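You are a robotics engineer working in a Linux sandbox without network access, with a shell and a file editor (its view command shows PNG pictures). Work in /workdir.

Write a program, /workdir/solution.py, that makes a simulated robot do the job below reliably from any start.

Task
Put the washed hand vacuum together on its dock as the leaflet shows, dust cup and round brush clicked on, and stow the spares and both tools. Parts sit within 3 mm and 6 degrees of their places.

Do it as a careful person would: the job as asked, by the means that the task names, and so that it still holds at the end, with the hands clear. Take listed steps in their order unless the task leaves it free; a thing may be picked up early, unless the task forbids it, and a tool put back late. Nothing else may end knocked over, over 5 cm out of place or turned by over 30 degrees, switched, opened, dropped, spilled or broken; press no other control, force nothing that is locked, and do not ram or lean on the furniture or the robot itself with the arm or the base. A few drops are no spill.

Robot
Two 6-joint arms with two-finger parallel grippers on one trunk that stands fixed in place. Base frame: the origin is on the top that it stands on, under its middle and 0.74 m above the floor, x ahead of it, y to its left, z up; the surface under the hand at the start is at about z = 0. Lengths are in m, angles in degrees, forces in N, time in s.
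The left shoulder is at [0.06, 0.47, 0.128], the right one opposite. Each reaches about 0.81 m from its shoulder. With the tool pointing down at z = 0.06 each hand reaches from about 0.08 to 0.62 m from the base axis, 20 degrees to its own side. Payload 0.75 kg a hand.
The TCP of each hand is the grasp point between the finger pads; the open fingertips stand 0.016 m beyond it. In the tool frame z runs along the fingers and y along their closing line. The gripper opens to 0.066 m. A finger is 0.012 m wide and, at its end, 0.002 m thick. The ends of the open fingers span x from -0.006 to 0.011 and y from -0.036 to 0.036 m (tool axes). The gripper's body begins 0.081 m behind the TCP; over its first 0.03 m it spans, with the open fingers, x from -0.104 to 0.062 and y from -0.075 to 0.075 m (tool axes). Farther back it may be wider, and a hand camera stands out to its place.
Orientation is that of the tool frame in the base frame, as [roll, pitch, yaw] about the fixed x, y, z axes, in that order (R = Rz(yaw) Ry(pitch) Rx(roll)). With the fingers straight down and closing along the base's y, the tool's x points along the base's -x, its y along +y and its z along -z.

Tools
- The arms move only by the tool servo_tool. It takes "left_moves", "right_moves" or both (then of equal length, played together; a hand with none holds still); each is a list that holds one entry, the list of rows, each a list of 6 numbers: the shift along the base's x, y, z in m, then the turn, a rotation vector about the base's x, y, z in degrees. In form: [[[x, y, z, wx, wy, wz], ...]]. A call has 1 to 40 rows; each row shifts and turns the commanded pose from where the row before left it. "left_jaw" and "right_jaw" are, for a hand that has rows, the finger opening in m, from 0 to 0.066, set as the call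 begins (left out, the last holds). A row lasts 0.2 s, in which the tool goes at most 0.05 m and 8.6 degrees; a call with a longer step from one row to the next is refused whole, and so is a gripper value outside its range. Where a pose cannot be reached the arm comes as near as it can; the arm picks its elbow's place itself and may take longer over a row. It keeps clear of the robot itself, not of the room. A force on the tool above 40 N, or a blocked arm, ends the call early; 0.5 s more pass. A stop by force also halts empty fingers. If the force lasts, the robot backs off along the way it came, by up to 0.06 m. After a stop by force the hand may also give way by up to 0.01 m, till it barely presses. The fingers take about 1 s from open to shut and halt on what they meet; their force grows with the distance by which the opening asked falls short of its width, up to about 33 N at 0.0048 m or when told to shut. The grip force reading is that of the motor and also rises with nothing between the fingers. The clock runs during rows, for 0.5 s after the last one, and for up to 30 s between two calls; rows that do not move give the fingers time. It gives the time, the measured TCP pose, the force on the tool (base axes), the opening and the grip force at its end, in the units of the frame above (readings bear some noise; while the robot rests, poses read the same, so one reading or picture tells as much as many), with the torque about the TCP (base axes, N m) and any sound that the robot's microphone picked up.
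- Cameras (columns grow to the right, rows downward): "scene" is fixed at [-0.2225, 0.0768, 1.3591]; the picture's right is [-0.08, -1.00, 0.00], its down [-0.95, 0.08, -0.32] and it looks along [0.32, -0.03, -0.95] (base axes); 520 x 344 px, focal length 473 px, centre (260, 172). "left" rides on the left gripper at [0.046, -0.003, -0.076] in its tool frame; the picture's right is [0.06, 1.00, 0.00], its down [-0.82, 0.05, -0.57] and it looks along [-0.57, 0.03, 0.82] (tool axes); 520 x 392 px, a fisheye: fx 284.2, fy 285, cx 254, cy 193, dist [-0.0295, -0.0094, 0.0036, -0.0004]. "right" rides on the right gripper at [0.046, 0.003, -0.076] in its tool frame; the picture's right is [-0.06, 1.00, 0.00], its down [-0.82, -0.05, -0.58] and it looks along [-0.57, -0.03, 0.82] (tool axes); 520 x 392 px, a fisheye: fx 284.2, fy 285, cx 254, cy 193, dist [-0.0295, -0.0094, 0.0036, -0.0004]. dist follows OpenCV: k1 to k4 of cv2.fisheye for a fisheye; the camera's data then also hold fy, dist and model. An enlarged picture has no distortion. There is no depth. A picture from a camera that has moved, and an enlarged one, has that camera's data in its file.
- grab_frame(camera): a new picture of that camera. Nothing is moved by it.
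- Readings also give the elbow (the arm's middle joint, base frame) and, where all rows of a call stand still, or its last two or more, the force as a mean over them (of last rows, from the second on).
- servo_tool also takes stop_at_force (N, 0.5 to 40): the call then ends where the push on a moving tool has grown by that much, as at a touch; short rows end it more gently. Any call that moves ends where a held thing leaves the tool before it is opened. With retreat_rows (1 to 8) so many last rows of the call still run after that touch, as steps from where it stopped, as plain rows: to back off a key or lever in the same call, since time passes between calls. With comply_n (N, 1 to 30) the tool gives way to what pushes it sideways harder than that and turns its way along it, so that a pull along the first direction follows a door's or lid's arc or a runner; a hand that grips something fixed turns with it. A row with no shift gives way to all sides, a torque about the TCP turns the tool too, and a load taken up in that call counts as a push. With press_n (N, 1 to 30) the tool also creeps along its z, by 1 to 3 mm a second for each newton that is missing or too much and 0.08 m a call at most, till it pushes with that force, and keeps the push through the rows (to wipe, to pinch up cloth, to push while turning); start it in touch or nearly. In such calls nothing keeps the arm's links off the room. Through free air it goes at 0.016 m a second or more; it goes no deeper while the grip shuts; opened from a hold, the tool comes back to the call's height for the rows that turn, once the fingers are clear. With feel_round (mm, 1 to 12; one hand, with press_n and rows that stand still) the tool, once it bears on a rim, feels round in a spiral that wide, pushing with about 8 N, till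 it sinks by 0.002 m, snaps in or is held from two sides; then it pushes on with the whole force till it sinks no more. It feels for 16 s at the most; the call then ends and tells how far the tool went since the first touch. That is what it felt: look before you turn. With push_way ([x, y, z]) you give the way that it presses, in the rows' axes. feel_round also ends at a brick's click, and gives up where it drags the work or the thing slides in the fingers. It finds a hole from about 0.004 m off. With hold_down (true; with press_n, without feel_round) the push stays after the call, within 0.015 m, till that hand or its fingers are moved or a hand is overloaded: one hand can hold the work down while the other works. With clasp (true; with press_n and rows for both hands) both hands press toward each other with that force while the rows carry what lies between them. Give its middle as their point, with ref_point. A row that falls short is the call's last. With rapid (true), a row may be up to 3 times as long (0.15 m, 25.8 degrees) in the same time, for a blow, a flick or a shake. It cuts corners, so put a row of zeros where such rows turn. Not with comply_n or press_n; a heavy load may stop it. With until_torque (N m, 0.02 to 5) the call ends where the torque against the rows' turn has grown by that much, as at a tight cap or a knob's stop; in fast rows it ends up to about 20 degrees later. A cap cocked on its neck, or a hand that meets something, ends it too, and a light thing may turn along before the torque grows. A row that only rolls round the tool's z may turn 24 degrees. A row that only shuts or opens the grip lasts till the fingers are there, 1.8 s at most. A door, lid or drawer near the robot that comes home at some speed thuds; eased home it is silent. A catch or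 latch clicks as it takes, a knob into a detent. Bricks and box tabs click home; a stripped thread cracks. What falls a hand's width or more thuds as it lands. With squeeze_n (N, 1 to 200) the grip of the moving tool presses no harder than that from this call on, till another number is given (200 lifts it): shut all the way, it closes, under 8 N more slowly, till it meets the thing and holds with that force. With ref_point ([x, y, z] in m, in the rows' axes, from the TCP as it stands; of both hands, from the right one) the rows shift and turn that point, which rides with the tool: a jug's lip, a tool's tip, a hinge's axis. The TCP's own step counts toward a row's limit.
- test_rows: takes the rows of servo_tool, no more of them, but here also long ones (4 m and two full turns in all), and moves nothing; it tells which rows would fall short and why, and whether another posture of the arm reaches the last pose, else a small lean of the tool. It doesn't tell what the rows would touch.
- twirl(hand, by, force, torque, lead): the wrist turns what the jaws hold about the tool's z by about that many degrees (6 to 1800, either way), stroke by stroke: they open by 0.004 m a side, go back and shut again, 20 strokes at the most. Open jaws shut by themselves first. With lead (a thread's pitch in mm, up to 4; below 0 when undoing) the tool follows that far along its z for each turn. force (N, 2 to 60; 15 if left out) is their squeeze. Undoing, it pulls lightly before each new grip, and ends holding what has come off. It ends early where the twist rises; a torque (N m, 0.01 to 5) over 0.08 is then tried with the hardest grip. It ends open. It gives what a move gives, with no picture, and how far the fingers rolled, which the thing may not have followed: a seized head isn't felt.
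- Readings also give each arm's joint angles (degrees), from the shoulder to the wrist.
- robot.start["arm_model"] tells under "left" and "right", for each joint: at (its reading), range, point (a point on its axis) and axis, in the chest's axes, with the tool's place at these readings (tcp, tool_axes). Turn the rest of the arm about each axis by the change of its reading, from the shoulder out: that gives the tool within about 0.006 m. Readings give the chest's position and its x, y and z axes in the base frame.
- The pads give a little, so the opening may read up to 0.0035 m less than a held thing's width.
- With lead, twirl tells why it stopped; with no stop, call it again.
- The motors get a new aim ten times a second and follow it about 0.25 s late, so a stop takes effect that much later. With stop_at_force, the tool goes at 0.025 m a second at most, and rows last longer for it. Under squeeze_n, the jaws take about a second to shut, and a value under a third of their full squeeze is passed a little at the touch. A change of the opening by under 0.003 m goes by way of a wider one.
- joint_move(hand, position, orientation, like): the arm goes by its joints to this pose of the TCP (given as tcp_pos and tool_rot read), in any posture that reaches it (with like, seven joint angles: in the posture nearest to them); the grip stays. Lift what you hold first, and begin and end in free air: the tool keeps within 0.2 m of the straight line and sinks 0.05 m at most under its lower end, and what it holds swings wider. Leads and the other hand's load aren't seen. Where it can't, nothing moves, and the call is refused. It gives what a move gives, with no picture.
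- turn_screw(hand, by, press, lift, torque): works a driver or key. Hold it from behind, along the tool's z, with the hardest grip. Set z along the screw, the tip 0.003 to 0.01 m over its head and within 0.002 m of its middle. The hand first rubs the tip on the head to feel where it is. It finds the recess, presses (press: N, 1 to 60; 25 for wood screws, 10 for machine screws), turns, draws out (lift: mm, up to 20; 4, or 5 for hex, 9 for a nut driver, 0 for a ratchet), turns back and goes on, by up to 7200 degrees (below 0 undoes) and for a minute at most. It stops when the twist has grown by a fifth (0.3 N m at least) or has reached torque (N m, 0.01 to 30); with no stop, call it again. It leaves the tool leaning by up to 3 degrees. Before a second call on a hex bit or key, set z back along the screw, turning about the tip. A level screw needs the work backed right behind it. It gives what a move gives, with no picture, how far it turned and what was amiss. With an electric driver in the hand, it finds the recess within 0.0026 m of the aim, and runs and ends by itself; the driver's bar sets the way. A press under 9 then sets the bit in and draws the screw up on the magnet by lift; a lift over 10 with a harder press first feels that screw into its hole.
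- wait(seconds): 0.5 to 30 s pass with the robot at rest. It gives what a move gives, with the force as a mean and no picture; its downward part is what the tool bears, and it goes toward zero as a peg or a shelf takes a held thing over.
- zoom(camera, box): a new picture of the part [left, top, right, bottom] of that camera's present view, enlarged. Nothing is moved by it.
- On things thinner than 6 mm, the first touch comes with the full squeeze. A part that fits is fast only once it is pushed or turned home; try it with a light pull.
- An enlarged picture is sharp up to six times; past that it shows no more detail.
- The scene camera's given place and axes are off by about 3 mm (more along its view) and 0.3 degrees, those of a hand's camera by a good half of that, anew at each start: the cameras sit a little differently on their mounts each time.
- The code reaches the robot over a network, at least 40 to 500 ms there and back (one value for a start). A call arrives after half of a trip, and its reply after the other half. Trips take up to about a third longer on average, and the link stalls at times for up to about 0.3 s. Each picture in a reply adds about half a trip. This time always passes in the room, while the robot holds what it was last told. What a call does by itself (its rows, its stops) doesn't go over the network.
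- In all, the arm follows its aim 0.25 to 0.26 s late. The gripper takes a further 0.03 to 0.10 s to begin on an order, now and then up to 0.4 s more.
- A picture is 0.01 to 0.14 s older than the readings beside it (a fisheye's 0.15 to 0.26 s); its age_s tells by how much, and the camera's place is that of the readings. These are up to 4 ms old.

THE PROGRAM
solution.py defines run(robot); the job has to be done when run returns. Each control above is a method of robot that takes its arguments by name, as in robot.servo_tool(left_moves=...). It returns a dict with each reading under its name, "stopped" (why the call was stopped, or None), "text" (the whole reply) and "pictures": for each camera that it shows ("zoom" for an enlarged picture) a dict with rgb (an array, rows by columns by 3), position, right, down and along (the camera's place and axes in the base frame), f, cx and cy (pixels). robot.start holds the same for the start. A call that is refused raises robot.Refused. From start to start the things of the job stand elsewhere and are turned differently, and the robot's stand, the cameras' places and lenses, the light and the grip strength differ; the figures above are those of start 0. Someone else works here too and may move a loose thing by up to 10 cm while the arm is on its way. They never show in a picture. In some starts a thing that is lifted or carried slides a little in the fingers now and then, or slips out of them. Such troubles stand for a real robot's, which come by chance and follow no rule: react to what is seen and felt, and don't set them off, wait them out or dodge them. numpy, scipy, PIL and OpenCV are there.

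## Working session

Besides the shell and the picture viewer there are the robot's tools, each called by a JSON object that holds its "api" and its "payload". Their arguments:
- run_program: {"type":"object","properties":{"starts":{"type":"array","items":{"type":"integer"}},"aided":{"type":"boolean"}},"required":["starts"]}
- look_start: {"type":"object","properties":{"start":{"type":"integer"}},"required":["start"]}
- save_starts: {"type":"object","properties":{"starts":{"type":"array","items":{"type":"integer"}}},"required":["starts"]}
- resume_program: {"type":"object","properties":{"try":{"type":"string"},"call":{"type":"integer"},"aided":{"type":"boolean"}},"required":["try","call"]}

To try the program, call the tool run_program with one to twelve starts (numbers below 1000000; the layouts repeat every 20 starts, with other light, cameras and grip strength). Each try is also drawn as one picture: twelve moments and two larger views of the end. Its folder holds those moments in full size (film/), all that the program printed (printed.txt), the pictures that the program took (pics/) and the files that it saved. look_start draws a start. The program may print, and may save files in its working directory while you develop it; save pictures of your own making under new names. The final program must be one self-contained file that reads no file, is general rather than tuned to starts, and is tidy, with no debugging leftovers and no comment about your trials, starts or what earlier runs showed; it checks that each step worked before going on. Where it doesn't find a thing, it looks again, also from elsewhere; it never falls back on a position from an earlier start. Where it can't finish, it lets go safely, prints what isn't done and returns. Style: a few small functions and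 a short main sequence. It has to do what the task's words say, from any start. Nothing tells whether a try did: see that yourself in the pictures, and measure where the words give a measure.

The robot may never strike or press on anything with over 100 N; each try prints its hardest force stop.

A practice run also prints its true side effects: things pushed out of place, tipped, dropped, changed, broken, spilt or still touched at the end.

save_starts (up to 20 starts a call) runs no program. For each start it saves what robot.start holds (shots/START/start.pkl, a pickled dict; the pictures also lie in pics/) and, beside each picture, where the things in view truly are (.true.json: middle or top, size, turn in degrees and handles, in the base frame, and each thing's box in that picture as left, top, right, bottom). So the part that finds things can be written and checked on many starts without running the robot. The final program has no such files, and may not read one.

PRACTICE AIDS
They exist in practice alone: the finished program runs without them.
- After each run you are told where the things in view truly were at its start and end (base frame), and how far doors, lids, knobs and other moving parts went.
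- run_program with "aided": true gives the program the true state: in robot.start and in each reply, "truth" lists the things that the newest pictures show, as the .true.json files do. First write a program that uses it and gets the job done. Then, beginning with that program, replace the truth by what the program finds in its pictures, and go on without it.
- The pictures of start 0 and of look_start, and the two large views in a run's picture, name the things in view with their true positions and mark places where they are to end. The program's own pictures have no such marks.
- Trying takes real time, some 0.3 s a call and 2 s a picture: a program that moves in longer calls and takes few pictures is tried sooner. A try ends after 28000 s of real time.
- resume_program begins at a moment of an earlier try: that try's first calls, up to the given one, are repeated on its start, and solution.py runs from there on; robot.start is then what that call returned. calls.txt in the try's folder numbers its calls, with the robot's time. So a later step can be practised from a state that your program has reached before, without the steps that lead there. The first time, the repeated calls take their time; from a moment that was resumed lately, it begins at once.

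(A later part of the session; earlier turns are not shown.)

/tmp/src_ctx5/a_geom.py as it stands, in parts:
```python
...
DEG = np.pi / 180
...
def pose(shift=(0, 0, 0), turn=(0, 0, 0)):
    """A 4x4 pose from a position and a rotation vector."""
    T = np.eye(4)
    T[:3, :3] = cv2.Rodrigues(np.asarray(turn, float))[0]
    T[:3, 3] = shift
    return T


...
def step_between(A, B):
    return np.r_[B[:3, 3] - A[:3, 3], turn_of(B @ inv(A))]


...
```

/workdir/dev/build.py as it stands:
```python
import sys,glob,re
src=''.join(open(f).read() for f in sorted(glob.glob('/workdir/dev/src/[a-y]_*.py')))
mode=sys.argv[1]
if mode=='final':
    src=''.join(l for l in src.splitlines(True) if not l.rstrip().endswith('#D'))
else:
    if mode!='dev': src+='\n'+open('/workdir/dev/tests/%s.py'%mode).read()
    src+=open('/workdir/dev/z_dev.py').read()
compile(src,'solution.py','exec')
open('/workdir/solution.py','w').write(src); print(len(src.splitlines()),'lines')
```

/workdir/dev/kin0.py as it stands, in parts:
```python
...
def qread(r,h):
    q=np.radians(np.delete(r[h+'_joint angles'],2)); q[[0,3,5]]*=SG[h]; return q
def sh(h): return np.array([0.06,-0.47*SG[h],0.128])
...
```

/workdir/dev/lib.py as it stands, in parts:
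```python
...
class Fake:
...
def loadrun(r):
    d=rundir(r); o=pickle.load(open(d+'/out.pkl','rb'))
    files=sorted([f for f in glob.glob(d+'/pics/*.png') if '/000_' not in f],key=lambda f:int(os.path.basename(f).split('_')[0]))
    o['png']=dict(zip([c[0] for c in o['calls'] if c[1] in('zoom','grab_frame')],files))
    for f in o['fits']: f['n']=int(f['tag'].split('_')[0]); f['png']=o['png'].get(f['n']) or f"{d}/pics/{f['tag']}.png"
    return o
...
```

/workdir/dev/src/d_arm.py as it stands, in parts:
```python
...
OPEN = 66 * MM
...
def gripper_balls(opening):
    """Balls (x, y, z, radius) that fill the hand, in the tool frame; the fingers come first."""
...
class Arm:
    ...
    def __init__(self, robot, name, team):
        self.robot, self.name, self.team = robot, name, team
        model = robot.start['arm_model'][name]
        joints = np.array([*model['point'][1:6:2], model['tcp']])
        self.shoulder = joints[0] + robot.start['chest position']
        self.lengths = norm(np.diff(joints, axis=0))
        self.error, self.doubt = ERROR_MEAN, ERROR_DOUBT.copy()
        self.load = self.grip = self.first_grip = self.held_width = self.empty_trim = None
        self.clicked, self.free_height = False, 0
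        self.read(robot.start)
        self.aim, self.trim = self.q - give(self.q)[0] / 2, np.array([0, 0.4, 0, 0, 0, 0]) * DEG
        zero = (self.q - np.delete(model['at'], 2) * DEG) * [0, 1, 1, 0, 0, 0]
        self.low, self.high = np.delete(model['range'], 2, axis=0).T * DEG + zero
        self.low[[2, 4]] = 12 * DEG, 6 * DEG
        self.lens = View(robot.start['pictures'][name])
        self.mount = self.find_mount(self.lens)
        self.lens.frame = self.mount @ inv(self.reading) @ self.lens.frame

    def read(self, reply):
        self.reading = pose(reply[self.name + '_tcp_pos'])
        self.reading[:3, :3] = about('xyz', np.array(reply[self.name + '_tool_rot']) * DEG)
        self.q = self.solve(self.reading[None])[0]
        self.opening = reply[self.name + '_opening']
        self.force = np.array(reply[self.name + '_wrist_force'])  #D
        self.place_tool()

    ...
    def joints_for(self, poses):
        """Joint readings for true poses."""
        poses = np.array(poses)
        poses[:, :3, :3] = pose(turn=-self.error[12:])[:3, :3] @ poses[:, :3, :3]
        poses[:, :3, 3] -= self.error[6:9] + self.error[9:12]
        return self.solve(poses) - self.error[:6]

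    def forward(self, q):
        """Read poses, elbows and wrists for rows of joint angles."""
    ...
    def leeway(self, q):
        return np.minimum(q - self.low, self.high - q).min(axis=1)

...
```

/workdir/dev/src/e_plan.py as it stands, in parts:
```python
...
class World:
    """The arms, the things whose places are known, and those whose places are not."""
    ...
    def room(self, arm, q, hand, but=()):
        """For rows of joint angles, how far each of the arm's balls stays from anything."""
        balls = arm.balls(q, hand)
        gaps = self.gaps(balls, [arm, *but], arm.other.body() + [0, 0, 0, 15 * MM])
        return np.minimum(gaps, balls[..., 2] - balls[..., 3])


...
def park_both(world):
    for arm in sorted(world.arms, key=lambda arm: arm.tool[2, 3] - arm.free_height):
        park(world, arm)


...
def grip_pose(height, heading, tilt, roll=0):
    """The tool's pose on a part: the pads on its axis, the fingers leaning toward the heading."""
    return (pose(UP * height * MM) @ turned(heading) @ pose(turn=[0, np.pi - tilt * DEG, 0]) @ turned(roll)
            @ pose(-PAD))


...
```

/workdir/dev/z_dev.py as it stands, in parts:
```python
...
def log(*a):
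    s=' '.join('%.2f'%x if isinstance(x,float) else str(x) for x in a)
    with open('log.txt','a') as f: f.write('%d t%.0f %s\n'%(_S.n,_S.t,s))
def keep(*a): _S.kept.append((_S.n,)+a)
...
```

{"api": "run_program", "payload": {"starts": [100,101,102,103,104,105,106,107,108,109,110,111], "aided": true}}

```text
start 100: the program ran to its end; ended at 2168 s after 1089 calls; force stops 0; side effects: none; picture: runs/019_start100/film.png
truly, at the start (base frame, m): charging dock middle [0.348, 0.056, 0.026], turned -70.0 degrees; motor unit middle [0.271, 0.321, 0.067], turned -169.0 degrees; scent disc middle [0.177, 0.055, 0.006], turned 124.0 degrees; pleated filter middle [0.192, 0.304, 0.028], turned 110.0 degrees; mesh guard middle [0.512, -0.278, 0.026], turned 123.0 degrees; spare battery middle [0.135, -0.169, 0.031], turned -19.0 degrees; pleated filter middle [0.128, 0.228, 0.028], turned 161.0 degrees; crevice tool middle [0.308, -0.173, 0.058], turned 11.0 degrees; upholstery tool middle [0.463, -0.208, 0.03], turned -87.0 degrees; dust cup middle [0.098, 0.034, 0.053], turned -85.0 degrees; round dusting brush middle [0.221, -0.228, 0.028], turned -166.0 degrees; leaflet middle [0.583, 0.04, 0.133], turned -90.0 degrees
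truly, at the end (base frame, m): charging dock middle [0.348, 0.056, 0.026], turned -70.0 degrees; motor unit middle [0.219, 0.324, 0.026], turned -127.0 degrees; scent disc middle [0.177, 0.067, 0.006], turned 123.0 degrees; mesh guard middle [0.18, -0.255, 0.026], turned 41.0 degrees; spare battery middle [0.189, -0.126, 0.031], turned 89.0 degrees; pleated filter middle [0.273, 0.044, 0.028], turned 88.0 degrees; crevice tool middle [0.308, -0.173, 0.058], turned 11.0 degrees; upholstery tool middle [0.44, -0.234, 0.03], turned 118.0 degrees; dust cup middle [0.234, -0.002, 0.053], turned -37.0 degrees; round dusting brush middle [0.333, -0.24, 0.028], turned -79.0 degrees; leaflet middle [0.583, 0.04, 0.133], turned -90.0 degrees
Setback: the cup slipped out of the fingers.
Setback: the fingers missed the motor.
Setback: the fingers missed the motor.
Setback: the fingers missed the motor.
Setback: the fingers missed the motor.
Setback: the fingers missed the motor.
Setback: the fingers missed the motor.
Setback: the battery slipped out of the fingers.
Setback: the fingers missed the disc.
 view = arm.look(None if back else around(part.T, part.shape.radius + 6 * MM, 0, part.shape.height))
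  File "solution.py", line 540, in look
    view = snap(self.robot, self.name, None if at is None else self.lens.box(carry(inv(self.tool), at)))
  File "solution.py", line 294, in snap
    return View(robot.zoom(camera=camera, box=box)['pictures']['zoom'])
                ~~~~~~~~~~^^^^^^^^^^^^^^^^^^^^^^^^
  File "solution.py", line 1777, in f
    if _time.time()-_S.t0>_S.cap: raise RuntimeError('time cap')
                                  ^^^^^^^^^^^^^^^^^^^^^^^^^^^^^^
RuntimeError: time cap

calls 1090 sim 2168 real 3001 cpu 600

start 101: the program ran to its end; ended at 1001 s after 696 calls; force stops 0; side effects: none; picture: runs/019_start101/film.png
truly, at the start (base frame, m): charging dock middle [0.33, 0.05, 0.026], turned -86.0 degrees; motor unit middle [0.186, 0.061, 0.067], turned -115.0 degrees; scent disc middle [0.178, -0.065, 0.006], turned -32.0 degrees; pleated filter middle [0.139, 0.244, 0.028], turned 131.0 degrees; mesh guard middle [0.305, -0.256, 0.026], turned 91.0 degrees; spare battery middle [0.34, -0.167, 0.031], turned 76.0 degrees; pleated filter middle [0.308, 0.364, 0.028], turned -179.0 degrees; crevice tool middle [0.108, 0.022, 0.058], turned 103.0 degrees; upholstery tool middle [0.426, -0.334, 0.03], turned -113.0 degrees; dust cup middle [0.488, 0.221, 0.053], turned 102.0 degrees; round dusting brush middle [0.147, -0.207, 0.028], turned 42.0 degrees; leaflet middle [0.546, -0.066, 0.133], turned -83.0 degrees
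truly, at the end (base frame, m): charging dock middle [0.33, 0.05, 0.026], turned -86.0 degrees; motor unit middle [0.19, 0.052, 0.026], turned -60.0 degrees; scent disc middle [0.189, -0.061, 0.006], turned -31.0 degrees; pleated filter middle [0.139, 0.244, 0.028], turned 131.0 degrees; mesh guard middle [0.288, -0.179, 0.026], turned 155.0 degrees; spare battery middle [0.196, 0.277, 0.031], turned 107.0 degrees; pleated filter middle [0.237, -0.121, 0.028], turned -44.0 degrees; crevice tool middle [0.108, 0.022, 0.058], turned 103.0 degrees; upholstery tool middle [0.427, -0.298, 0.03], turned -106.0 degrees; dust cup middle [0.137, -0.121, 0.053], turned 16.0 degrees; round dusting brush middle [0.217, -0.197, 0.028], turned 93.0 degrees; leaflet middle [0.547, -0.066, 0.133], turned -83.0 degrees
Setback: the crevice is not where it was.
calls 696 sim 1001 real 1469 cpu 141

start 102: the program ran to its end; ended at 1026 s after 623 calls; force stops 0; side effects: none; picture: runs/019_start102/film.png
truly, at the start (base frame, m): charging dock middle [0.352, 0.112, 0.026], turned -87.0 degrees; motor unit middle [0.218, 0.276, 0.067], turned 2.0 degrees; scent disc middle [0.378, -0.139, 0.006], turned 21.0 degrees; pleated filter middle [0.375, 0.309, 0.028], turned -118.0 degrees; mesh guard middle [0.225, 0.182, 0.026], turned 108.0 degrees; spare battery middle [0.241, 0.102, 0.031], turned 34.0 degrees; pleated filter middle [0.472, 0.191, 0.028], turned 76.0 degrees; crevice tool middle [0.129, -0.019, 0.058], turned -68.0 degrees; upholstery tool middle [0.253, -0.004, 0.03], turned 0.0 degrees; dust cup middle [0.503, 0.443, 0.053], turned 11.0 degrees; round dusting brush middle [0.454, -0.211, 0.028], turned -12.0 degrees; leaflet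 middle [0.618, 0.103, 0.133], turned -89.0 degrees
truly, at the end (base frame, m): charging dock middle [0.352, 0.112, 0.026], turned -87.0 degrees; motor unit middle [0.187, -0.121, 0.067], turned 135.0 degrees; scent disc middle [0.365, -0.099, 0.006], turned 23.0 degrees; pleated filter middle [0.436, -0.123, 0.028], turned 133.0 degrees; mesh guard middle [0.225, 0.185, 0.026], turned -140.0 degrees; spare battery middle [0.26, 0.073, 0.015], turned 32.0 degrees; pleated filter middle [0.261, 0.022, 0.015], turned -91.0 degrees; crevice tool middle [0.136, -0.003, 0.058], turned 120.0 degrees; upholstery tool middle [0.241, -0.045, 0.015], turned -95.0 degrees; dust cup middle [0.136, 0.115, 0.053], turned -40.0 degrees; round dusting brush middle [0.287, -0.121, 0.028], turned 56.0 degrees; leaflet middle [0.618, 0.103, 0.133], turned -89.0 degrees
Setback: the crevice is not where it was.
Setback: the upholstery slipped out of the fingers.
Traceback (most recent call last):
  File "solution.py", line 1802, in run
    try: _run(_Proxy(robot))
         ~~~~^^^^^^^^^^^^^^^
  File "solution.py", line 1743, in run
    attempt(world, drop); n0 = _S.n
    ~~~~~~~^^^^^^^^^^^^^
  File "solution.py", line 1705, in attempt
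    action(world)
    ~~~~~~^^^^^^^
  File "solution.py", line 1731, in drop
    take(world, part, first); arm = first.arm
    ~~~~^^^^^^^^^^^^^^^^^^^^
  File "solution.py", line 1473, in take
    arm = hold.arm
          ^^^^^^^^
AttributeError: 'NoneType' object has no attribute 'arm'

calls 623 sim 1024 real 1487 cpu 176

start 103: the program ran to its end; ended at 2106 s after 1097 calls; force stops 1, the hardest at 47 N; side effects: none; picture: runs/019_start103/film.png
truly, at the start (base frame, m): charging dock middle [0.334, -0.06, 0.026], turned -90.0 degrees; motor unit middle [0.366, 0.159, 0.067], turned -124.0 degrees; scent disc middle [0.445, 0.13, 0.006], turned -98.0 degrees; pleated filter middle [0.225, 0.034, 0.028], turned 153.0 degrees; mesh guard middle [0.432, -0.283, 0.026], turned -143.0 degrees; spare battery middle [0.156, 0.049, 0.031], turned 25.0 degrees; pleated filter middle [0.35, 0.348, 0.028], turned -63.0 degrees; crevice tool middle [0.295, -0.368, 0.058], turned 112.0 degrees; upholstery tool middle [0.157, -0.255, 0.03], turned -141.0 degrees; dust cup middle [0.192, 0.203, 0.053], turned -158.0 degrees; round dusting brush middle [0.441, 0.012, 0.028], turned -174.0 degrees; leaflet middle [0.583, -0.06, 0.133], turned -90.0 degrees
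truly, at the end (base frame, m): charging dock middle [0.334, -0.06, 0.026], turned -90.0 degrees; motor unit middle [0.135, 0.179, 0.067], turned 137.0 degrees; scent disc middle [0.334, 0.001, 0.02], turned -107.0 degrees; pleated filter middle [0.286, 0.175, 0.028], turned 9.0 degrees; mesh guard middle [0.186, -0.303, 0.019], turned -59.0 degrees; spare battery middle [0.13, 0.049, 0.02], turned -147.0 degrees; pleated filter middle [0.35, 0.348, 0.028], turned -63.0 degrees; crevice tool middle [0.277, -0.256, 0.031], turned -148.0 degrees; upholstery tool middle [0.182, 0.239, 0.03], turned 62.0 degrees; dust cup middle [0.185, -0.182, 0.053], turned -100.0 degrees; round dusting brush middle [0.184, -0.061, 0.028], turned -166.0 degrees
Setback: the battery is not where it seemed to be.
Setback: the battery is not where it seemed to be.
Setback: the arm was stopped on its way.
Setback: the guard is not where it seemed to be.
Setback: the guard is not where it seemed to be.
Setback: the guard is not where it seemed to be.
Setback: the guard is not where it seemed to be.
Setback: the guard is not where it was.
Setback: the crevice is out of reach.
Setback: the crevice is out of reach.
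Setback: the crevice is out of reach.
~~~~~^^^^^^^
  File "solution.py", line 1341, in survey
    wide = Clues(world, world.look())
                        ~~~~~~~~~~^^
  File "solution.py", line 770, in look
    view = snap(self.robot, 'scene', None if at is None else self.scene.box(at))
  File "solution.py", line 293, in snap
    return View(robot.grab_frame(camera=camera)['pictures'][camera])
                ~~~~~~~~~~~~~~~~^^^^^^^^^^^^^^^
  File "solution.py", line 1777, in f
    if _time.time()-_S.t0>_S.cap: raise RuntimeError('time cap')
                                  ^^^^^^^^^^^^^^^^^^^^^^^^^^^^^^
RuntimeError: time cap

calls 1098 sim 2106 real 3002 cpu 653

start 104: the program ran to its end; ended at 966 s after 712 calls; force stops 0; side effects: none; picture: runs/019_start104/film.png
truly, at the start (base frame, m): charging dock middle [0.353, 0.026, 0.026], turned 89.0 degrees; motor unit middle [0.199, 0.092, 0.067], turned 23.0 degrees; scent disc middle [0.148, 0.0, 0.006], turned 162.0 degrees; pleated filter middle [0.064, 0.219, 0.028], turned -149.0 degrees; mesh guard middle [0.221, 0.272, 0.026], turned 77.0 degrees; spare battery middle [0.32, -0.203, 0.031], turned 130.0 degrees; pleated filter middle [0.176, -0.13, 0.028], turned -96.0 degrees; crevice tool middle [0.418, -0.183, 0.058], turned -156.0 degrees; upholstery tool middle [0.221, -0.041, 0.03], turned 18.0 degrees; dust cup middle [0.336, 0.23, 0.053], turned -25.0 degrees; round dusting brush middle [0.347, -0.286, 0.028], turned -131.0 degrees; leaflet middle [0.564, 0.016, 0.133], turned -92.0 degrees
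truly, at the end (base frame, m): charging dock middle [0.353, 0.026, 0.026], turned 89.0 degrees; motor unit middle [0.19, 0.059, 0.067], turned 64.0 degrees; scent disc middle [0.141, -0.177, 0.006], turned -66.0 degrees; pleated filter middle [0.064, 0.219, 0.028], turned -149.0 degrees; mesh guard middle [0.2, 0.2, 0.026], turned 118.0 degrees; spare battery middle [0.327, -0.207, 0.031], turned 125.0 degrees; pleated filter middle [0.191, -0.118, 0.028], turned -26.0 degrees; crevice tool middle [0.199, -0.297, 0.012], turned 62.0 degrees; upholstery tool middle [0.242, -0.026, 0.03], turned 26.0 degrees; dust cup middle [0.248, -0.189, 0.053], turned 75.0 degrees; round dusting brush middle [0.141, -0.059, 0.028], turned -40.0 degrees; leaflet middle [0.564, 0.016, 0.133], turned -92.0 degrees
Setback: the battery slipped out of the fingers.
Setback: the crevice is not where it was.
Setback: the crevice is not where it was.
Setback: the crevice is not where it was.
Setback: the crevice is not where it was.
Setback: the crevice is not where it was.
calls 712 sim 966 real 1498 cpu 148

start 105: the program ran to its end; ended at 939 s after 620 calls; force stops 0; side effects: none; picture: runs/019_start105/film.png
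truly, at the start (base frame, m): charging dock middle [0.334, 0.04, 0.026], turned -90.0 degrees; motor unit middle [0.219, 0.308, 0.067], turned 1.0 degrees; scent disc middle [0.432, -0.059, 0.006], turned 61.0 degrees; pleated filter middle [0.158, 0.117, 0.028], turned 169.0 degrees; mesh guard middle [0.284, -0.18, 0.026], turned -130.0 degrees; spare battery middle [0.36, -0.157, 0.031], turned -7.0 degrees; pleated filter middle [0.223, 0.167, 0.028], turned 151.0 degrees; crevice tool middle [0.241, 0.004, 0.058], turned 6.0 degrees; upholstery tool middle [0.309, -0.256, 0.03], turned -5.0 degrees; dust cup middle [0.305, 0.326, 0.053], turned -70.0 degrees; round dusting brush middle [0.1, -0.037, 0.028], turned -96.0 degrees; leaflet middle [0.573, -0.004, 0.133], turned -88.0 degrees
truly, at the end (base frame, m): charging dock middle [0.334, 0.04, 0.026], turned -90.0 degrees; motor unit middle [0.141, 0.115, 0.067], turned -144.0 degrees; scent disc middle [0.189, -0.124, 0.006], turned 91.0 degrees; pleated filter middle [0.189, 0.053, 0.028], turned 150.0 degrees; mesh guard middle [0.14, 0.239, 0.026], turned 99.0 degrees; spare battery middle [0.346, -0.176, 0.031], turned 29.0 degrees; pleated filter middle [0.223, 0.167, 0.028], turned 151.0 degrees; crevice tool middle [0.238, -0.239, 0.058], turned -118.0 degrees; upholstery tool middle [0.167, -0.215, 0.015], turned -158.0 degrees; dust cup middle [0.14, -0.181, 0.053], turned 163.0 degrees; round dusting brush middle [0.137, -0.065, 0.028], turned -52.0 degrees
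calls 620 sim 939 real 1315 cpu 99

start 106: the program ran to its end; ended at 760 s after 515 calls; force stops 0; side effects: none; picture: runs/019_start106/film.png
truly, at the start (base frame, m): charging dock middle [0.385, 0.049, 0.026], turned -83.0 degrees; motor unit middle [0.411, 0.429, 0.067], turned -81.0 degrees; scent disc middle [0.217, 0.261, 0.006], turned -89.0 degrees; pleated filter middle [0.43, 0.316, 0.028], turned 50.0 degrees; mesh guard middle [0.253, 0.17, 0.026], turned -54.0 degrees; spare battery middle [0.199, 0.049, 0.031], turned 74.0 degrees; pleated filter middle [0.301, 0.314, 0.028], turned 4.0 degrees; crevice tool middle [0.221, -0.139, 0.058], turned 173.0 degrees; upholstery tool middle [0.307, -0.233, 0.03], turned -29.0 degrees; dust cup middle [0.16, 0.162, 0.053], turned 26.0 degrees; round dusting brush middle [0.244, -0.046, 0.028], turned 80.0 degrees; leaflet middle [0.576, 0.015, 0.133], turned -90.0 degrees
truly, at the end (base frame, m): charging dock middle [0.385, 0.049, 0.026], turned -83.0 degrees; motor unit middle [0.148, -0.059, 0.067], turned 7.0 degrees; scent disc middle [0.289, 0.133, 0.006], turned -156.0 degrees; pleated filter middle [0.449, 0.196, 0.028], turned 14.0 degrees; mesh guard middle [0.396, 0.304, 0.026], turned 77.0 degrees; spare battery middle [0.253, 0.101, 0.031], turned 152.0 degrees; pleated filter middle [0.301, 0.314, 0.028], turned 4.0 degrees; crevice tool middle [0.196, -0.116, 0.058], turned 60.0 degrees; upholstery tool middle [0.33, -0.2, 0.03], turned -38.0 degrees; dust cup middle [0.2, 0.178, 0.053], turned 120.0 degrees; round dusting brush middle [0.273, -0.047, 0.028], turned 84.0 degrees; leaflet middle [0.576, 0.015, 0.133], turned -90.0 degrees
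Setback: the brush is not where it was.
calls 515 sim 756 real 1156 cpu 105

start 107: the program ran to its end; ended at 1339 s after 852 calls; force stops 0; side effects: none; picture: runs/019_start107/film.png
truly, at the start (base frame, m): charging dock middle [0.345, 0.02, 0.026], turned -91.0 degrees; motor unit middle [0.477, 0.181, 0.067], turned -154.0 degrees; scent disc middle [0.384, 0.269, 0.006], turned -24.0 degrees; pleated filter middle [0.264, 0.256, 0.028], turned -69.0 degrees; mesh guard middle [0.164, 0.089, 0.026], turned 160.0 degrees; spare battery middle [0.222, -0.334, 0.031], turned -35.0 degrees; pleated filter middle [0.173, -0.037, 0.028], turned 155.0 degrees; crevice tool middle [0.249, -0.027, 0.058], turned 89.0 degrees; upholstery tool middle [0.384, -0.18, 0.03], turned -13.0 degrees; dust cup middle [0.535, 0.331, 0.053], turned 59.0 degrees; round dusting brush middle [0.399, -0.27, 0.028], turned -89.0 degrees; leaflet middle [0.633, -0.01, 0.133], turned -90.0 degrees
truly, at the end (base frame, m): charging dock middle [0.345, 0.02, 0.026], turned -91.0 degrees; motor unit middle [0.19, 0.18, 0.067], turned -101.0 degrees; scent disc middle [0.141, 0.118, 0.006], turned -122.0 degrees; pleated filter middle [0.264, 0.256, 0.028], turned -69.0 degrees; mesh guard middle [0.19, 0.058, 0.026], turned 160.0 degrees; spare battery middle [0.241, -0.181, 0.031], turned 60.0 degrees; pleated filter middle [0.291, -0.244, 0.028], turned -71.0 degrees; crevice tool middle [0.222, -0.121, 0.014], turned 155.0 degrees; upholstery tool middle [0.442, -0.178, 0.03], turned -59.0 degrees; dust cup middle [0.342, 0.24, 0.053], turned 25.0 degrees; round dusting brush middle [0.19, -0.122, 0.028], turned -36.0 degrees
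Setback: the crevice is out of reach.
Setback: the crevice is out of reach.
Setback: the crevice is out of reach.
Setback: the crevice is out of reach.
Setback: the crevice is out of reach.
Setback: the crevice is out of reach.
calls 852 sim 1335 real 1791 cpu 184

start 108: the program ran to its end; ended at 946 s after 575 calls; force stops 0; side effects: none; picture: runs/019_start108/film.png
truly, at the start (base frame, m): charging dock middle [0.425, -0.053, 0.026], turned -90.0 degrees; motor unit middle [0.169, 0.091, 0.067], turned -46.0 degrees; scent disc middle [0.401, 0.264, 0.006], turned -60.0 degrees; pleated filter middle [0.557, 0.302, 0.028], turned -68.0 degrees; mesh guard middle [0.088, -0.127, 0.026], turned 123.0 degrees; spare battery middle [0.14, -0.278, 0.031], turned 20.0 degrees; pleated filter middle [0.29, 0.178, 0.028], turned -108.0 degrees; crevice tool middle [0.398, -0.362, 0.058], turned -92.0 degrees; upholstery tool middle [0.335, -0.385, 0.03], turned 73.0 degrees; dust cup middle [0.213, 0.2, 0.053], turned 114.0 degrees; round dusting brush middle [0.286, -0.119, 0.028], turned 48.0 degrees; leaflet middle [0.621, -0.036, 0.133], turned -87.0 degrees
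truly, at the end (base frame, m): charging dock middle [0.425, -0.053, 0.026], turned -90.0 degrees; motor unit middle [0.425, -0.053, 0.075], turned -73.0 degrees; scent disc middle [0.196, 0.118, 0.006], turned -100.0 degrees; pleated filter middle [0.312, -0.075, 0.015], turned 172.0 degrees; mesh guard middle [0.288, 0.008, 0.026], turned 66.0 degrees; spare battery middle [0.297, 0.121, 0.031], turned 29.0 degrees; pleated filter middle [0.145, 0.059, 0.028], turned 57.0 degrees; crevice tool middle [0.251, -0.053, 0.058], turned 32.0 degrees; upholstery tool middle [0.404, -0.233, 0.03], turned 86.0 degrees; dust cup middle [0.195, -0.003, 0.053], turned 6.0 degrees; round dusting brush middle [0.198, -0.122, 0.028], turned 176.0 degrees
Setback: the battery slipped out of the fingers.
calls 575 sim 946 real 1331 cpu 113

start 109: the program ran to its end; ended at 1252 s after 876 calls; force stops 3, the hardest at 55 N; side effects: none; picture: runs/019_start109/film.png
truly, at the start (base frame, m): charging dock middle [0.239, 0.045, 0.026], turned 90.0 degrees; motor unit middle [0.308, 0.426, 0.067], turned 111.0 degrees; scent disc middle [0.15, 0.254, 0.006], turned -129.0 degrees; pleated filter middle [0.234, 0.331, 0.028], turned 14.0 degrees; mesh guard middle [0.088, 0.243, 0.026], turned 12.0 degrees; spare battery middle [0.116, 0.162, 0.031], turned 56.0 degrees; pleated filter middle [0.355, 0.244, 0.028], turned 124.0 degrees; crevice tool middle [0.356, -0.002, 0.058], turned -96.0 degrees; upholstery tool middle [0.088, 0.02, 0.03], turned 41.0 degrees; dust cup middle [0.006, 0.251, 0.053], turned -29.0 degrees; round dusting brush middle [0.298, -0.18, 0.028], turned 172.0 degrees; leaflet middle [0.52, 0.12, 0.133], turned -92.0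 degrees
truly, at the end (base frame, m): charging dock middle [0.239, 0.045, 0.026], turned 90.0 degrees; motor unit middle [0.257, 0.387, 0.026], turned 27.0 degrees; scent disc middle [0.102, -0.163, 0.006], turned 59.0 degrees; pleated filter middle [0.234, 0.331, 0.028], turned 14.0 degrees; mesh guard middle [0.18, -0.175, 0.026], turned -23.0 degrees; spare battery middle [0.159, 0.048, 0.031], turned 71.0 degrees; pleated filter middle [0.32, 0.246, 0.028], turned 122.0 degrees; crevice tool middle [0.181, 0.242, 0.058], turned -60.0 degrees; upholstery tool middle [0.34, -0.283, 0.03], turned -62.0 degrees; dust cup middle [0.382, -0.167, 0.027], turned 31.0 degrees; round dusting brush middle [0.178, -0.287, 0.02], turned -89.0 degrees
Setback: the filter is not where it was.
Setback: there is no clear way.
Setback: the arm was stopped on its way.
Setback: the arm was stopped on its way.
Setback: the arm was stopped on its way.
Setback: the fingers missed the brush.
Setback: the fingers missed the brush.
Setback: the fingers missed the brush.
Setback: the fingers missed the brush.
Setback: the fingers missed the brush.
Setback: the fingers missed the motor.
Setback: the fingers missed the motor.
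Setback: the fingers missed the motor.
Setback: the fingers missed the motor.
Setback: the fingers missed the motor.
Setback: the fingers missed the motor.
calls 876 sim 1251 real 1698 cpu 147

start 110: the program ran to its end; ended at 1792 s after 876 calls; force stops 0; side effects: none; picture: runs/019_start110/film.png
truly, at the start (base frame, m): charging dock middle [0.317, 0.059, 0.026], turned -88.0 degrees; motor unit middle [0.316, 0.307, 0.067], turned -90.0 degrees; scent disc middle [0.126, 0.21, 0.006], turned -144.0 degrees; pleated filter middle [0.388, 0.257, 0.028], turned -63.0 degrees; mesh guard middle [0.178, 0.079, 0.026], turned 115.0 degrees; spare battery middle [0.186, -0.144, 0.031], turned -27.0 degrees; pleated filter middle [0.261, 0.395, 0.028], turned 31.0 degrees; crevice tool middle [0.173, -0.224, 0.058], turned 91.0 degrees; upholstery tool middle [0.135, -0.02, 0.03], turned -96.0 degrees; dust cup middle [0.409, 0.41, 0.053], turned 110.0 degrees; round dusting brush middle [0.28, -0.3, 0.028], turned 39.0 degrees; leaflet middle [0.56, 0.04, 0.133], turned -87.0 degrees
truly, at the end (base frame, m): charging dock middle [0.317, 0.059, 0.026], turned -88.0 degrees; motor unit middle [0.239, 0.32, 0.026], turned -121.0 degrees; scent disc middle [0.195, 0.172, 0.006], turned -133.0 degrees; pleated filter middle [0.388, 0.257, 0.028], turned -63.0 degrees; mesh guard middle [0.178, 0.079, 0.026], turned 115.0 degrees; spare battery middle [0.186, -0.144, 0.031], turned -27.0 degrees; pleated filter middle [0.261, 0.395, 0.028], turned 31.0 degrees; crevice tool middle [0.194, -0.067, 0.058], turned 60.0 degrees; upholstery tool middle [0.135, -0.02, 0.03], turned -96.0 degrees; dust cup middle [0.409, 0.41, 0.053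], turned 110.0 degrees; round dusting brush middle [0.295, -0.189, 0.028], turned 156.0 degrees
Setback: the fingers missed the motor.
Setback: the fingers missed the motor.
Setback: the motor is not where it seemed to be.
Setback: the motor is not where it seemed to be.
Setback: the motor is not where it seemed to be.
Setback: the battery is not where it was.
Setback: the crevice is not where it seemed to be.
Setback: the crevice is not where it seemed to be.
Setback: the crevice is not where it seemed to be.
Setback: the fingers missed the cup.
Setback: the filter is not where it was.
Setback: the filter is not where it seemed to be.
Setback: the guard is not where it was.
Setback: the guard is not where it seemed to be.
h, shape.reach)), wide)
                         ~~~~^^^^^^^^^^^^^^^^^^^^^^^^^^^^^^^^^^^^^^^^^^^^^^^^^^^^^^^^^^^^^^^^^^^^^^^
  File "solution.py", line 770, in look
    view = snap(self.robot, 'scene', None if at is None else self.scene.box(at))
  File "solution.py", line 294, in snap
    return View(robot.zoom(camera=camera, box=box)['pictures']['zoom'])
                ~~~~~~~~~~^^^^^^^^^^^^^^^^^^^^^^^^
  File "solution.py", line 1777, in f
    if _time.time()-_S.t0>_S.cap: raise RuntimeError('time cap')
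                                  ^^^^^^^^^^^^^^^^^^^^^^^^^^^^^^
RuntimeError: time cap

calls 877 sim 1780 real 3006 cpu 962

start 111: the program ran to its end; ended at 1419 s after 1042 calls; force stops 0; side effects: none; picture: runs/019_start111/film.png
truly, at the start (base frame, m): charging dock middle [0.317, 0.044, 0.026], turned -92.0 degrees; motor unit middle [0.141, 0.207, 0.067], turned -19.0 degrees; scent disc middle [0.184, 0.046, 0.006], turned -100.0 degrees; pleated filter middle [0.068, -0.11, 0.028], turned 63.0 degrees; mesh guard middle [0.195, -0.209, 0.026], turned -126.0 degrees; spare battery middle [0.329, -0.234, 0.031], turned 167.0 degrees; pleated filter middle [0.252, 0.275, 0.028], turned -178.0 degrees; crevice tool middle [0.004, -0.132, 0.058], turned 96.0 degrees; upholstery tool middle [0.301, -0.357, 0.03], turned 45.0 degrees; dust cup middle [0.083, 0.116, 0.053], turned -136.0 degrees; round dusting brush middle [0.168, -0.061, 0.028], turned -53.0 degrees; leaflet middle [0.52, -0.138, 0.133], turned -91.0 degrees
truly, at the end (base frame, m): charging dock middle [0.317, 0.044, 0.026], turned -92.0 degrees; motor unit middle [0.19, 0.176, 0.067], turned 12.0 degrees; scent disc middle [0.247, 0.032, 0.006], turned -101.0 degrees; pleated filter middle [0.065, -0.114, 0.028], turned 63.0 degrees; mesh guard middle [0.191, -0.119, 0.026], turned -67.0 degrees; spare battery middle [0.335, -0.241, 0.031], turned 168.0 degrees; pleated filter middle [0.169, 0.079, 0.015], turned 151.0 degrees; crevice tool middle [0.142, -0.24, 0.012], turned -119.0 degrees; upholstery tool middle [0.24, -0.299, 0.03], turned 120.0 degrees; dust cup middle [0.489, 0.178, 0.026], turned 90.0 degrees; round dusting brush middle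 [0.14, -0.063, 0.028], turned 68.0 degrees; leaflet middle [0.52, -0.138, 0.133], turned -91.0 degrees
Setback: the battery slipped out of the fingers.
Setback: the crevice is not where it was.
Setback: the crevice is not where it was.
Setback: the crevice is not where it was.
Setback: the crevice is not where it was.
Setback: the crevice is not where it was.
calls 1042 sim 1418 real 2147 cpu 299
```

```bash
cd /workdir/dev; cat > drops.py <<'E'
import sys,glob,re
for d in sorted(glob.glob('/workdir/runs/%03d_start*'%int(sys.argv[1]))):
    print('==',d.split('start')[1],end=' ')
    n0=None;fell='?';tr=0
    for l in open(d+'/log.txt'):
        w=l.split()
        if len(w)<4: continue
        if w[2]=='=====': n0=w[0];fell='?';tr=0
        if w[2]=='TROUBLE': tr+=1
        if w[2]=='FELL': fell='/'.join(re.findall(r'tilt (\d+)',l))
        if w[2]=='RESULT':
            t=re.findall(r'tilt (\d+)',l); bad=any(int(x)>3 for x in t) or not t
            if bad or tr or int(w[5])>1: print('%s%s@%s(%s>%s r%s t%d)'%('!' if bad else '',w[3][:4],n0,fell,'/'.join(t),w[5],tr),end=' ')
            else: print('%s:%s'%(w[3][:3],fell),end=' ')
    print()
E
python3 drops.py 19
```

```text
== 100 cup@17(90>0 r2 t1) fil:0/0 bru:79 !moto@211(87>87 r6 t6) batt@662(90>0 r3 t1) gua:90 upho@878(99>0 r3 t0) disc@1043(0>0 r1 t1) 
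== 101 crev@16(0>0 r1 t1) dis:0 cup:80 brus@170(180>0 r2 t0) batt@270(90>0 r3 t0) guar@425(180>0 r2 t0) uph:0 fil:0/90 !moto@630(87>87 r1 t0) 
== 102 cup:90 moto@80(87>0 r2 t0) crev@192(5>0 r2 t1) gua:0 !upho@316(99>99 r3 t1) bru:79 !filt@525(90/90>0/90 r1 t0) dis:0 
== 103 bru:81 cup:90 !batt@197(90>90 r6 t2) !disc@415(96>96 r2 t0) fil:90/0 upho@612(99>0 r4 t1) !guar@772(89>90 r6 t5) mot:87 
== 104 gua:90 mot:87 batt@141(0>0 r1 t1) uph:0 cup:90 !crev@275(97>95 r6 t5) fil:0/90 !disc@545(96>180 r2 t0) bru:79 
== 105 dis:0 bru:79 cup:90 gua:0 fil:90/0 uph:0 bat:90 crev@449(97>0 r2 t0) mot:87 
== 106 fil:0/0 mot:87 gua:90 brus@180(0>0 r2 t1) dis:0 uph:0 crev@310(97>0 r2 t0) cup:90 bat:0 
== 107 brus@18(180>0 r2 t0) bat:0 mot:87 filt@250(0/90>0/0 r2 t0) gua:0 upho@413(99>0 r3 t0) !disc@564(180>180 r2 t0) cup:0 !crev@740(93>93 r6 t6) 
== 108 mot:0 uph:0 gua:90 cup:90 bru:79 batt@288(90>0 r2 t1) cre:97 !disc@451(180>180 r1 t0) !filt@511(90/90>90/0 r1 t0) 
== 109 gua:88 filt@84(0/0>0/0 r1 t1) !disc@105(180>180 r1 t0) !cup@164(90>90 r5 t4) cre:0 uph:99 !brus@372(79>79 r6 t5) bat:0 !moto@636(87>87 r6 t6) 
== 110 dis:0 !moto@79(87>87 r6 t5) batt@425(0>0 r1 t1) bru:80 crev@513(0>0 r4 t3) cup@658(0>0 r1 t1) filt@698(0/0>0/0 r2 t2) 
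== 111 fil:0/0 upho@84(99>0 r2 t0) brus@188(180>0 r2 t0) guar@293(180>0 r2 t0) dis:0 !cup@438(90>90 r6 t0) batt@717(0>0 r1 t1) !crev@750(44>97 r6 t5) moto@940(87>0 r2 t0) 
```

```bash
cd /workdir/dev; ./lg 19:100 211 330 "FIND|fetch|closed| at |sight|TROUBLE|FELL|DROP" | tail -22; echo; ./lg 19:109 372 450 "FIND|fetch|closed| at |sight|TROUBLE|FELL|DROP" | tail -16;  echo; ./lg 19:109 636 720 "FIND|fetch|closed| at |sight|TROUBLE|FELL|DROP" | tail -16
```

```text
276 FIND filter 273_right [0.0, 0.0] filter xyz [273, 44, 28] yaw 88.0 tilt 0 foot 0
278 sight right dock 0.64 1783 [3.86 1.1 1.6 0.5 -0.0 -0.1]
283 FIND filter 279_scene [0.0, 0.28] [535.59 -26.8 29.4] 28.8 148.9 filter xyz [273, 44, 28] yaw 88.0 tilt 0 foot 0
289 FIND filter 278_right [0.11, 0.29] [533.54 -1.8 17.2] 67.5 -127.7 filter xyz [273, 44, 28] yaw 88.0 tilt 0 foot 0
291 sight right dock 0.69 1508 [0.83 3.6 1.5 0.2 0.0 -0.0]
293 FIND filter 292_scene [0.0, 0.29] [535.58 -26.8 29.4] 28.9 149.3 filter xyz [273, 44, 28] yaw 88.0 tilt 0 foot 0
301 FIND filter 291_right [0.31, 0.32] [341.64 34.6 48.4] 128.0 -75.7 filter xyz [273, 44, 28] yaw 88.0 tilt 0 foot 0
306 FIND filter 303_scene [0.0, 0.41] [536.62 -27.1 29.2] 34.7 143.6 filter xyz [273, 44, 28] yaw 88.0 tilt 0 foot 0
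306 FELL motor xyz [219, 324, 26] yaw -127.0 tilt 87 foot -14
308 sight left dock 0.65 759 [-4.64 1.1 2.7 -0.1 0.2 -0.3]
310 FIND motor 308_left [1.11, 0.0, 0.0] [223.72 324. 26.22] 87.1 136.6 motor xyz [219, 324, 26] yaw -127.0 tilt 87 foot -14
310 fetch motor 15.44 11.38 left 0.0 0.0 70.0 22.37
313 sight left motor 0.77 232 [-4.86 2.4 0.4 0.2 0.5 -0.3]
316 at [-1.57 8.94 48.8 1.0 -0.1 0.3] motor xyz [219, 324, 26] yaw -127.0 tilt 87 foot -14
317 sight left motor 0.74 228 [-0.53 0.4 -0.5 0.0 0.1 -0.0]
320 at [-6.93 10.61 32.4 2.1 1.7 0.4] motor xyz [219, 324, 26] yaw -127.0 tilt 87 foot -14
321 sight left motor 0.75 229 [-0.91 0.0 -0.2 0.1 0.2 -0.1]
324 at [-3.53 12.91 47.9 2.6 0.7 0.5] motor xyz [219, 324, 26] yaw -127.0 tilt 87 foot -14
325 sight left motor 0.75 234 [-0.8 0.34 -0.1 0.1 0.1 -0.0]
328 at [-8.78 12.5 53.15 2.7 1.7 0.1] motor xyz [219, 324, 26] yaw -127.0 tilt 87 foot -14
329 closed 0.00 [-8.81 12.6 52.0 2.7 1.8 0.1] [-3.2 1.5 1.5]
330 TROUBLE the fingers missed the motor

407 sight right brush 0.74 154 [-2.66 0.5 -1.3 0.1 -0.2 0.1]
408 at [3.11 1.26 33.7 0.1 0.4 0.3] brush xyz [302, -120, 20] yaw 146.0 tilt 79 foot -14
409 sight right brush 0.72 154 [-0.12 -0.2 0.0 0.1 -0.2 -0.0]
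410 at [1. 0.4 12.03 0.01 0.4 0.2] brush xyz [302, -120, 20] yaw 146.0 tilt 79 foot -14
411 sight right brush 0.50 151 [-0.02 -0.2 0.5 0.2 0. -0.2]
412 at [-0.7 -0.55 -0.98 -0.2 0.2 0.0] brush xyz [302, -120, 20] yaw 146.0 tilt 79 foot -14
413 sight right brush 0.54 156 [0.07 0.0 -0.2 -0.1 0.0 -0.1]
413 at [-0.76 -0.65 -0.7 -0.1 0.1 0.1] brush xyz [302, -120, 20] yaw 146.0 tilt 79 foot -14
414 closed 51.50 [-0.98 -1.0 -1.0 -0.1 0.1 0.1] [2.9 1.5 11.4]
418 sight right dock 0.61 100 [-3.54 2.7 2.8 0.4 0.3 0.2]
441 sight right dock 0.61 932 [0.45 1.7 3.2 0.0 -0.8 0.0]
442 FIND brush 441_right [1.09, 0.0, 0.0] [186.58 -291.43 19.5] 78.2 -151.0 brush xyz [178, -287, 20] yaw -89.0 tilt 79 foot -14
442 fetch brush 7.77 4.65 right 0.0 0.0 40.0 38.21
444 sight right brush 0.79 166 [-2.76 -0.2 -0.9 -0.1 0.3 -0.2]
447 at [-15.27 -8.73 55.5 -0.3 -0.4 0.7] brush xyz [178, -287, 20] yaw -89.0 tilt 79 foot -14
448 sight right brush 0.79 165 [-0.01 -0.0 0.3 -0. 0.0 -0.0]

680 at [-8.59 17.41 40.4 -0.4 0.7 0.1] motor xyz [257, 387, 26] yaw 27.0 tilt 87 foot -15
681 sight left motor 0.81 337 [-0.46 0.2 -0.1 0.0 0.0 0.0]
684 at [-11.14 18.06 41.9 -0.2 1.0 0.1] motor xyz [257, 387, 26] yaw 27.0 tilt 87 foot -15
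685 sight left motor 0.82 338 [0.04 -0.1 -0.0 0.0 -0.0 -0.0]
688 at [-11.85 18.35 41.7 0.2 1.2 0.1] motor xyz [257, 387, 26] yaw 27.0 tilt 87 foot -15
689 closed 0.00 [-14.08 17.1 39.7 0.0 1.5 -0.4] [0.1 1.9 2.4]
690 TROUBLE the fingers missed the motor
702 FIND motor 701_scene [1.29, 0.0, 0.0] [268.37 383.5 26.61] 87.6 108.4 motor xyz [257, 387, 26] yaw 27.0 tilt 87 foot -15
706 sight left dock 0.70 198 [0.37 -2.4 0.1 -0.2 -0.2 0.0]
707 FIND motor 706_left [1.23, 0.0, 0.0] [267.55 385.65 27.5] 86.9 102.3 motor xyz [257, 387, 26] yaw 27.0 tilt 87 foot -15
707 fetch motor 8.32 3.88 left 0.0 0.0 40.0 46.93
710 sight left motor 0.84 340 [-2.29 -1.2 -1.0 0.1 0.1 -0.1]
713 at [-20.07 24.44 70.8 -1.4 1.5 -0.4] motor xyz [257, 387, 26] yaw 27.0 tilt 87 foot -15
714 sight left motor 0.85 340 [-0.4 -0.53 -0.3 -0.0 -0.0 -0.0]
717 at [-20.72 14.55 49.1 -1.1 1.8 -0.4] motor xyz [257, 387, 26] yaw 27.0 tilt 87 foot -15
718 sight left motor 0.81 337 [-0.24 0.1 0.2 0.1 -0.2 -0.]
```

```bash
cd /workdir/dev; cat > /tmp/a.py <<'E'
from lib import *
np.set_printoptions(precision=3,suppress=True)
for r,ns in (('19:100',(312,316,328)),('19:109',(443,447,709,717))):
    o=loadrun(r)
    for n in ns:
        c=o['calls'][n-1]; h='left' if 'left_moves' in c[2] else 'right'
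        print(r,n,c[3]['text'][:230].replace('\n',' | '),'...',c[3][h+'_tcp_pos'],c[3][h+'_tool_rot'],c[3][h+'_joint angles'])
print(Fake(0).start['arm_model']['left']['range'])
E
python3 - < /tmp/a.py; ./lg 19:100 311 328 follow xxx
```

```text
19:100 312 t: 600.2 | left_tcp_pos: [0.1839, 0.3645, 0.0974] | left_tool_rot: [165.1, -17.7, -35.6] | left_wrist_force: [4.5, -1.0, 1.4] | left_mean force: [5.37, -2.24, 1.23] | left_wrist_torque: [0.08, 0.08, -0.09] | left_opening: 0.0659 | left_finger_f ... [0.1839, 0.3645, 0.0974] [165.1, -17.7, -35.6] [15.5, -45.8, 0.0, 155.0, 23.0, 61.3, 148.0]
19:100 316 t: 605.8 | left_tcp_pos: [0.1842, 0.3603, 0.0856] | left_tool_rot: [165.6, -17.6, -35.4] | left_wrist_force: [-1.7, 1.7, 4.6] | left_mean force: [-1.91, 1.77, 4.35] | left_wrist_torque: [0.06, 0.12, -0.05] | left_opening: 0.0659 | left_finger_f ... [0.1842, 0.3603, 0.0856] [165.6, -17.6, -35.4] [18.5, -44.2, 0.0, 156.6, 22.7, 56.9, 150.2]
19:100 328 t: 624.0 | left_tcp_pos: [0.1763, 0.3634, 0.0898] | left_tool_rot: [165.8, -14.7, -35.8] | left_wrist_force: [-1.5, 0.4, 4.7] | left_mean force: [-1.96, 0.58, 4.71] | left_wrist_torque: [0.07, 0.13, -0.07] | left_opening: 0.0659 | left_finger_f ... [0.1763, 0.3634, 0.0898] [165.8, -14.7, -35.8] [20.0, -44.7, 0.0, 155.5, 20.4, 60.5, 153.6]
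19:109 443 t: 612.3 | left_tcp_pos: [0.4239, 0.5534, 0.2389] | left_tool_rot: [-176.3, 1.1, -166.7] | left_wrist_force: [0.2, 0.8, 0.2] | left_mean force: [0.22, 0.08, -0.07] | left_wrist_torque: [0.03, -0.02, -0.01] | left_opening: 0.0629 | left_finger_f ... [0.1314, -0.2955, 0.0819] [178.6, -38.5, 31.9] [107.9, -36.6, 0.0, 160.3, -46.4, 57.3, -77.2]
19:109 447 t: 617.0 | left_tcp_pos: [0.4239, 0.5534, 0.239] | left_tool_rot: [-176.3, 1.1, -166.7] | left_wrist_force: [0.9, -0.7, -0.2] | left_mean force: [0.05, -0.05, 0.32] | left_wrist_torque: [0.0, 0.01, -0.01] | left_opening: 0.0629 | left_finger_fo ... [0.1312, -0.2971, 0.0803] [178.4, -38.5, 32.3] [108.3, -36.8, 0.0, 160.6, -46.4, 57.4, -77.1]
19:109 709 t: 1047.0 | left_tcp_pos: [0.2318, 0.467, 0.1337] | left_tool_rot: [-178.7, -51.3, -66.0] | left_wrist_force: [0.6, -1.0, 3.6] | left_mean force: [0.63, -0.02, 2.54] | left_wrist_torque: [-0.18, 0.0, -0.05] | left_opening: 0.0656 | left_finger_ ... [0.2318, 0.467, 0.1337] [-178.7, -51.3, -66.0] [-52.9, -25.9, 0.0, 149.4, 44.0, 87.4, 46.8]
19:109 717 t: 1060.0 | left_tcp_pos: [0.2293, 0.4481, 0.0875] | left_tool_rot: [179.3, -49.8, -64.1] | left_wrist_force: [-0.4, 0.9, 3.4] | left_mean force: [-0.76, 1.26, 3.33] | left_wrist_torque: [-0.12, 0.05, -0.13] | left_opening: 0.0656 | left_finger ... [0.2293, 0.4481, 0.0875] [179.3, -49.8, -64.1] [-47.9, -21.6, 0.0, 156.7, 46.5, 75.7, 42.7]
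[[-175.0, 175.0], [-104.0, 70.0], [0.0, 0.0], [2.0, 178.0], [-175.0, 175.0], [-105.0, 126.0], [-175.0, 175.0]]
312 follow 19 [-0.52 1.89 0.7 0.9 0.4 -0.0] [-0.3 0.3 0.4 0.0 -0.7 -0.2] [-1. 1.]
314 follow 2 [-1.11 4.13 16.8 0.7 -0.1 -0.1] [-0.4 0.4 0.6 -0.0 -1.0 -0.0] [1. 1.]
315 follow 2 [-0.92 3.5 15.16 1.0 -0.0 -0.3] [-0.4 0.6 0.7 -0.2 -1.3 0.1] [1. 1.]
316 follow 2 [-0.37 1.95 14.4 0.9 -0.1 0.2] [-0.3 0.8 0.9 -0.4 -1.6 0.3] [1. 1.]
318 follow 3 [-0.68 3.18 21.6 1.0 -0.2 0.2] [-0.3 1.0 1.1 -0.6 -1.9 0.6] [1. 1.]
319 follow 2 [-1.01 4.89 21.2 1.2 -0.1 0.2] [-0.3 1.2 1.2 -0.8 -2.2 0.8] [1. 1.]
320 follow 2 [-6.84 7.51 20.6 1.9 1.7 0.2] [-0.3 1.4 1.3 -1.0 -2.5 1.1] [1. 1.]
322 follow 3 [-9.43 12.39 40.4 2.6 2.5 0.0] [-0.3 1.5 1.4 -1.1 -2.8 1.2] [1. 1.]
323 follow 3 [-4.47 11.48 48.2 2.4 0.9 0.0] [-0.4 1.7 1.5 -1.3 -3. 1.4] [1. 1.]
324 follow 4 [-4.53 11.73 48.1 2.3 0.7 0.1] [-0.4 1.9 1.6 -1.5 -3. 1.6] [1. 1.]
326 follow 4 [-4.93 10.86 48.5 2.2 1.2 -0.] [-0.4 2.1 1.7 -1.6 -3. 1.8] [1. 1.]
327 follow 4 [-6.77 12.49 52.3 2.4 1.5 -0.1] [-0.4 2.2 1.9 -1.8 -3. 1.9] [1. 1.]
328 follow 4 [-9.89 11.18 53.3 2.3 1.8 -0.3] [-0.5 2.4 2.0 -1.9 -3. 2.1] [1. 1.]
```

```bash
cd /workdir/dev; cat > tests/keepout.py <<'E'
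def run(robot):
    world = World(robot); park_both(world)
    rng = np.random.default_rng(int(abs(robot.start['left_tcp_pos'][0]*1e4+robot.start['right_tcp_pos'][1]*1e4)))
    n = 0
    while n < 450:
        arm = world.arms[rng.integers(2)]
        a = rng.uniform(-np.pi, np.pi)
        if rng.random() < 0.6: p = arm.shoulder * [1, 1, 0] + rng.uniform(0.1, 0.36) * np.array([np.cos(a), np.sin(a), 0])
        else: p = rng.uniform(0.06, 0.24) * np.array([np.cos(a), np.sin(a), 0])
        if p[0] < -0.05 or abs(p[1]) > 0.55: continue
        p[2] = rng.choice([0.02, 0.04, 0.07, 0.11, 0.16, 0.25])
        T = pose(p) @ grip_pose(0, rng.uniform(0, 360), rng.uniform(0, 72))
        q = arm.joints_for([T])
        if arm.leeway(q)[0] < 8 * DEG or world.room(arm, q, gripper_balls(OPEN)).min() < 0: continue
        n += 1
        P = arm.forward(np.linspace(arm.q, q[0], 9))[0]
        rows = [(step_between(A, B) / [1, 1, 1, DEG, DEG, DEG]).tolist() for A, B in zip(P, P[1:])]
        try:
            r = robot.test_rows(**{arm.name + '_moves': [rows]})
            keep(arm.name, q[0], r['text'])
            if n < 5: print(r['text'][:300])
        except robot.Refused as e: keep(arm.name, q[0], 'REFUSED ' + str(e))
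E
python3 build.py keepout
```

```text
1801 lines
```

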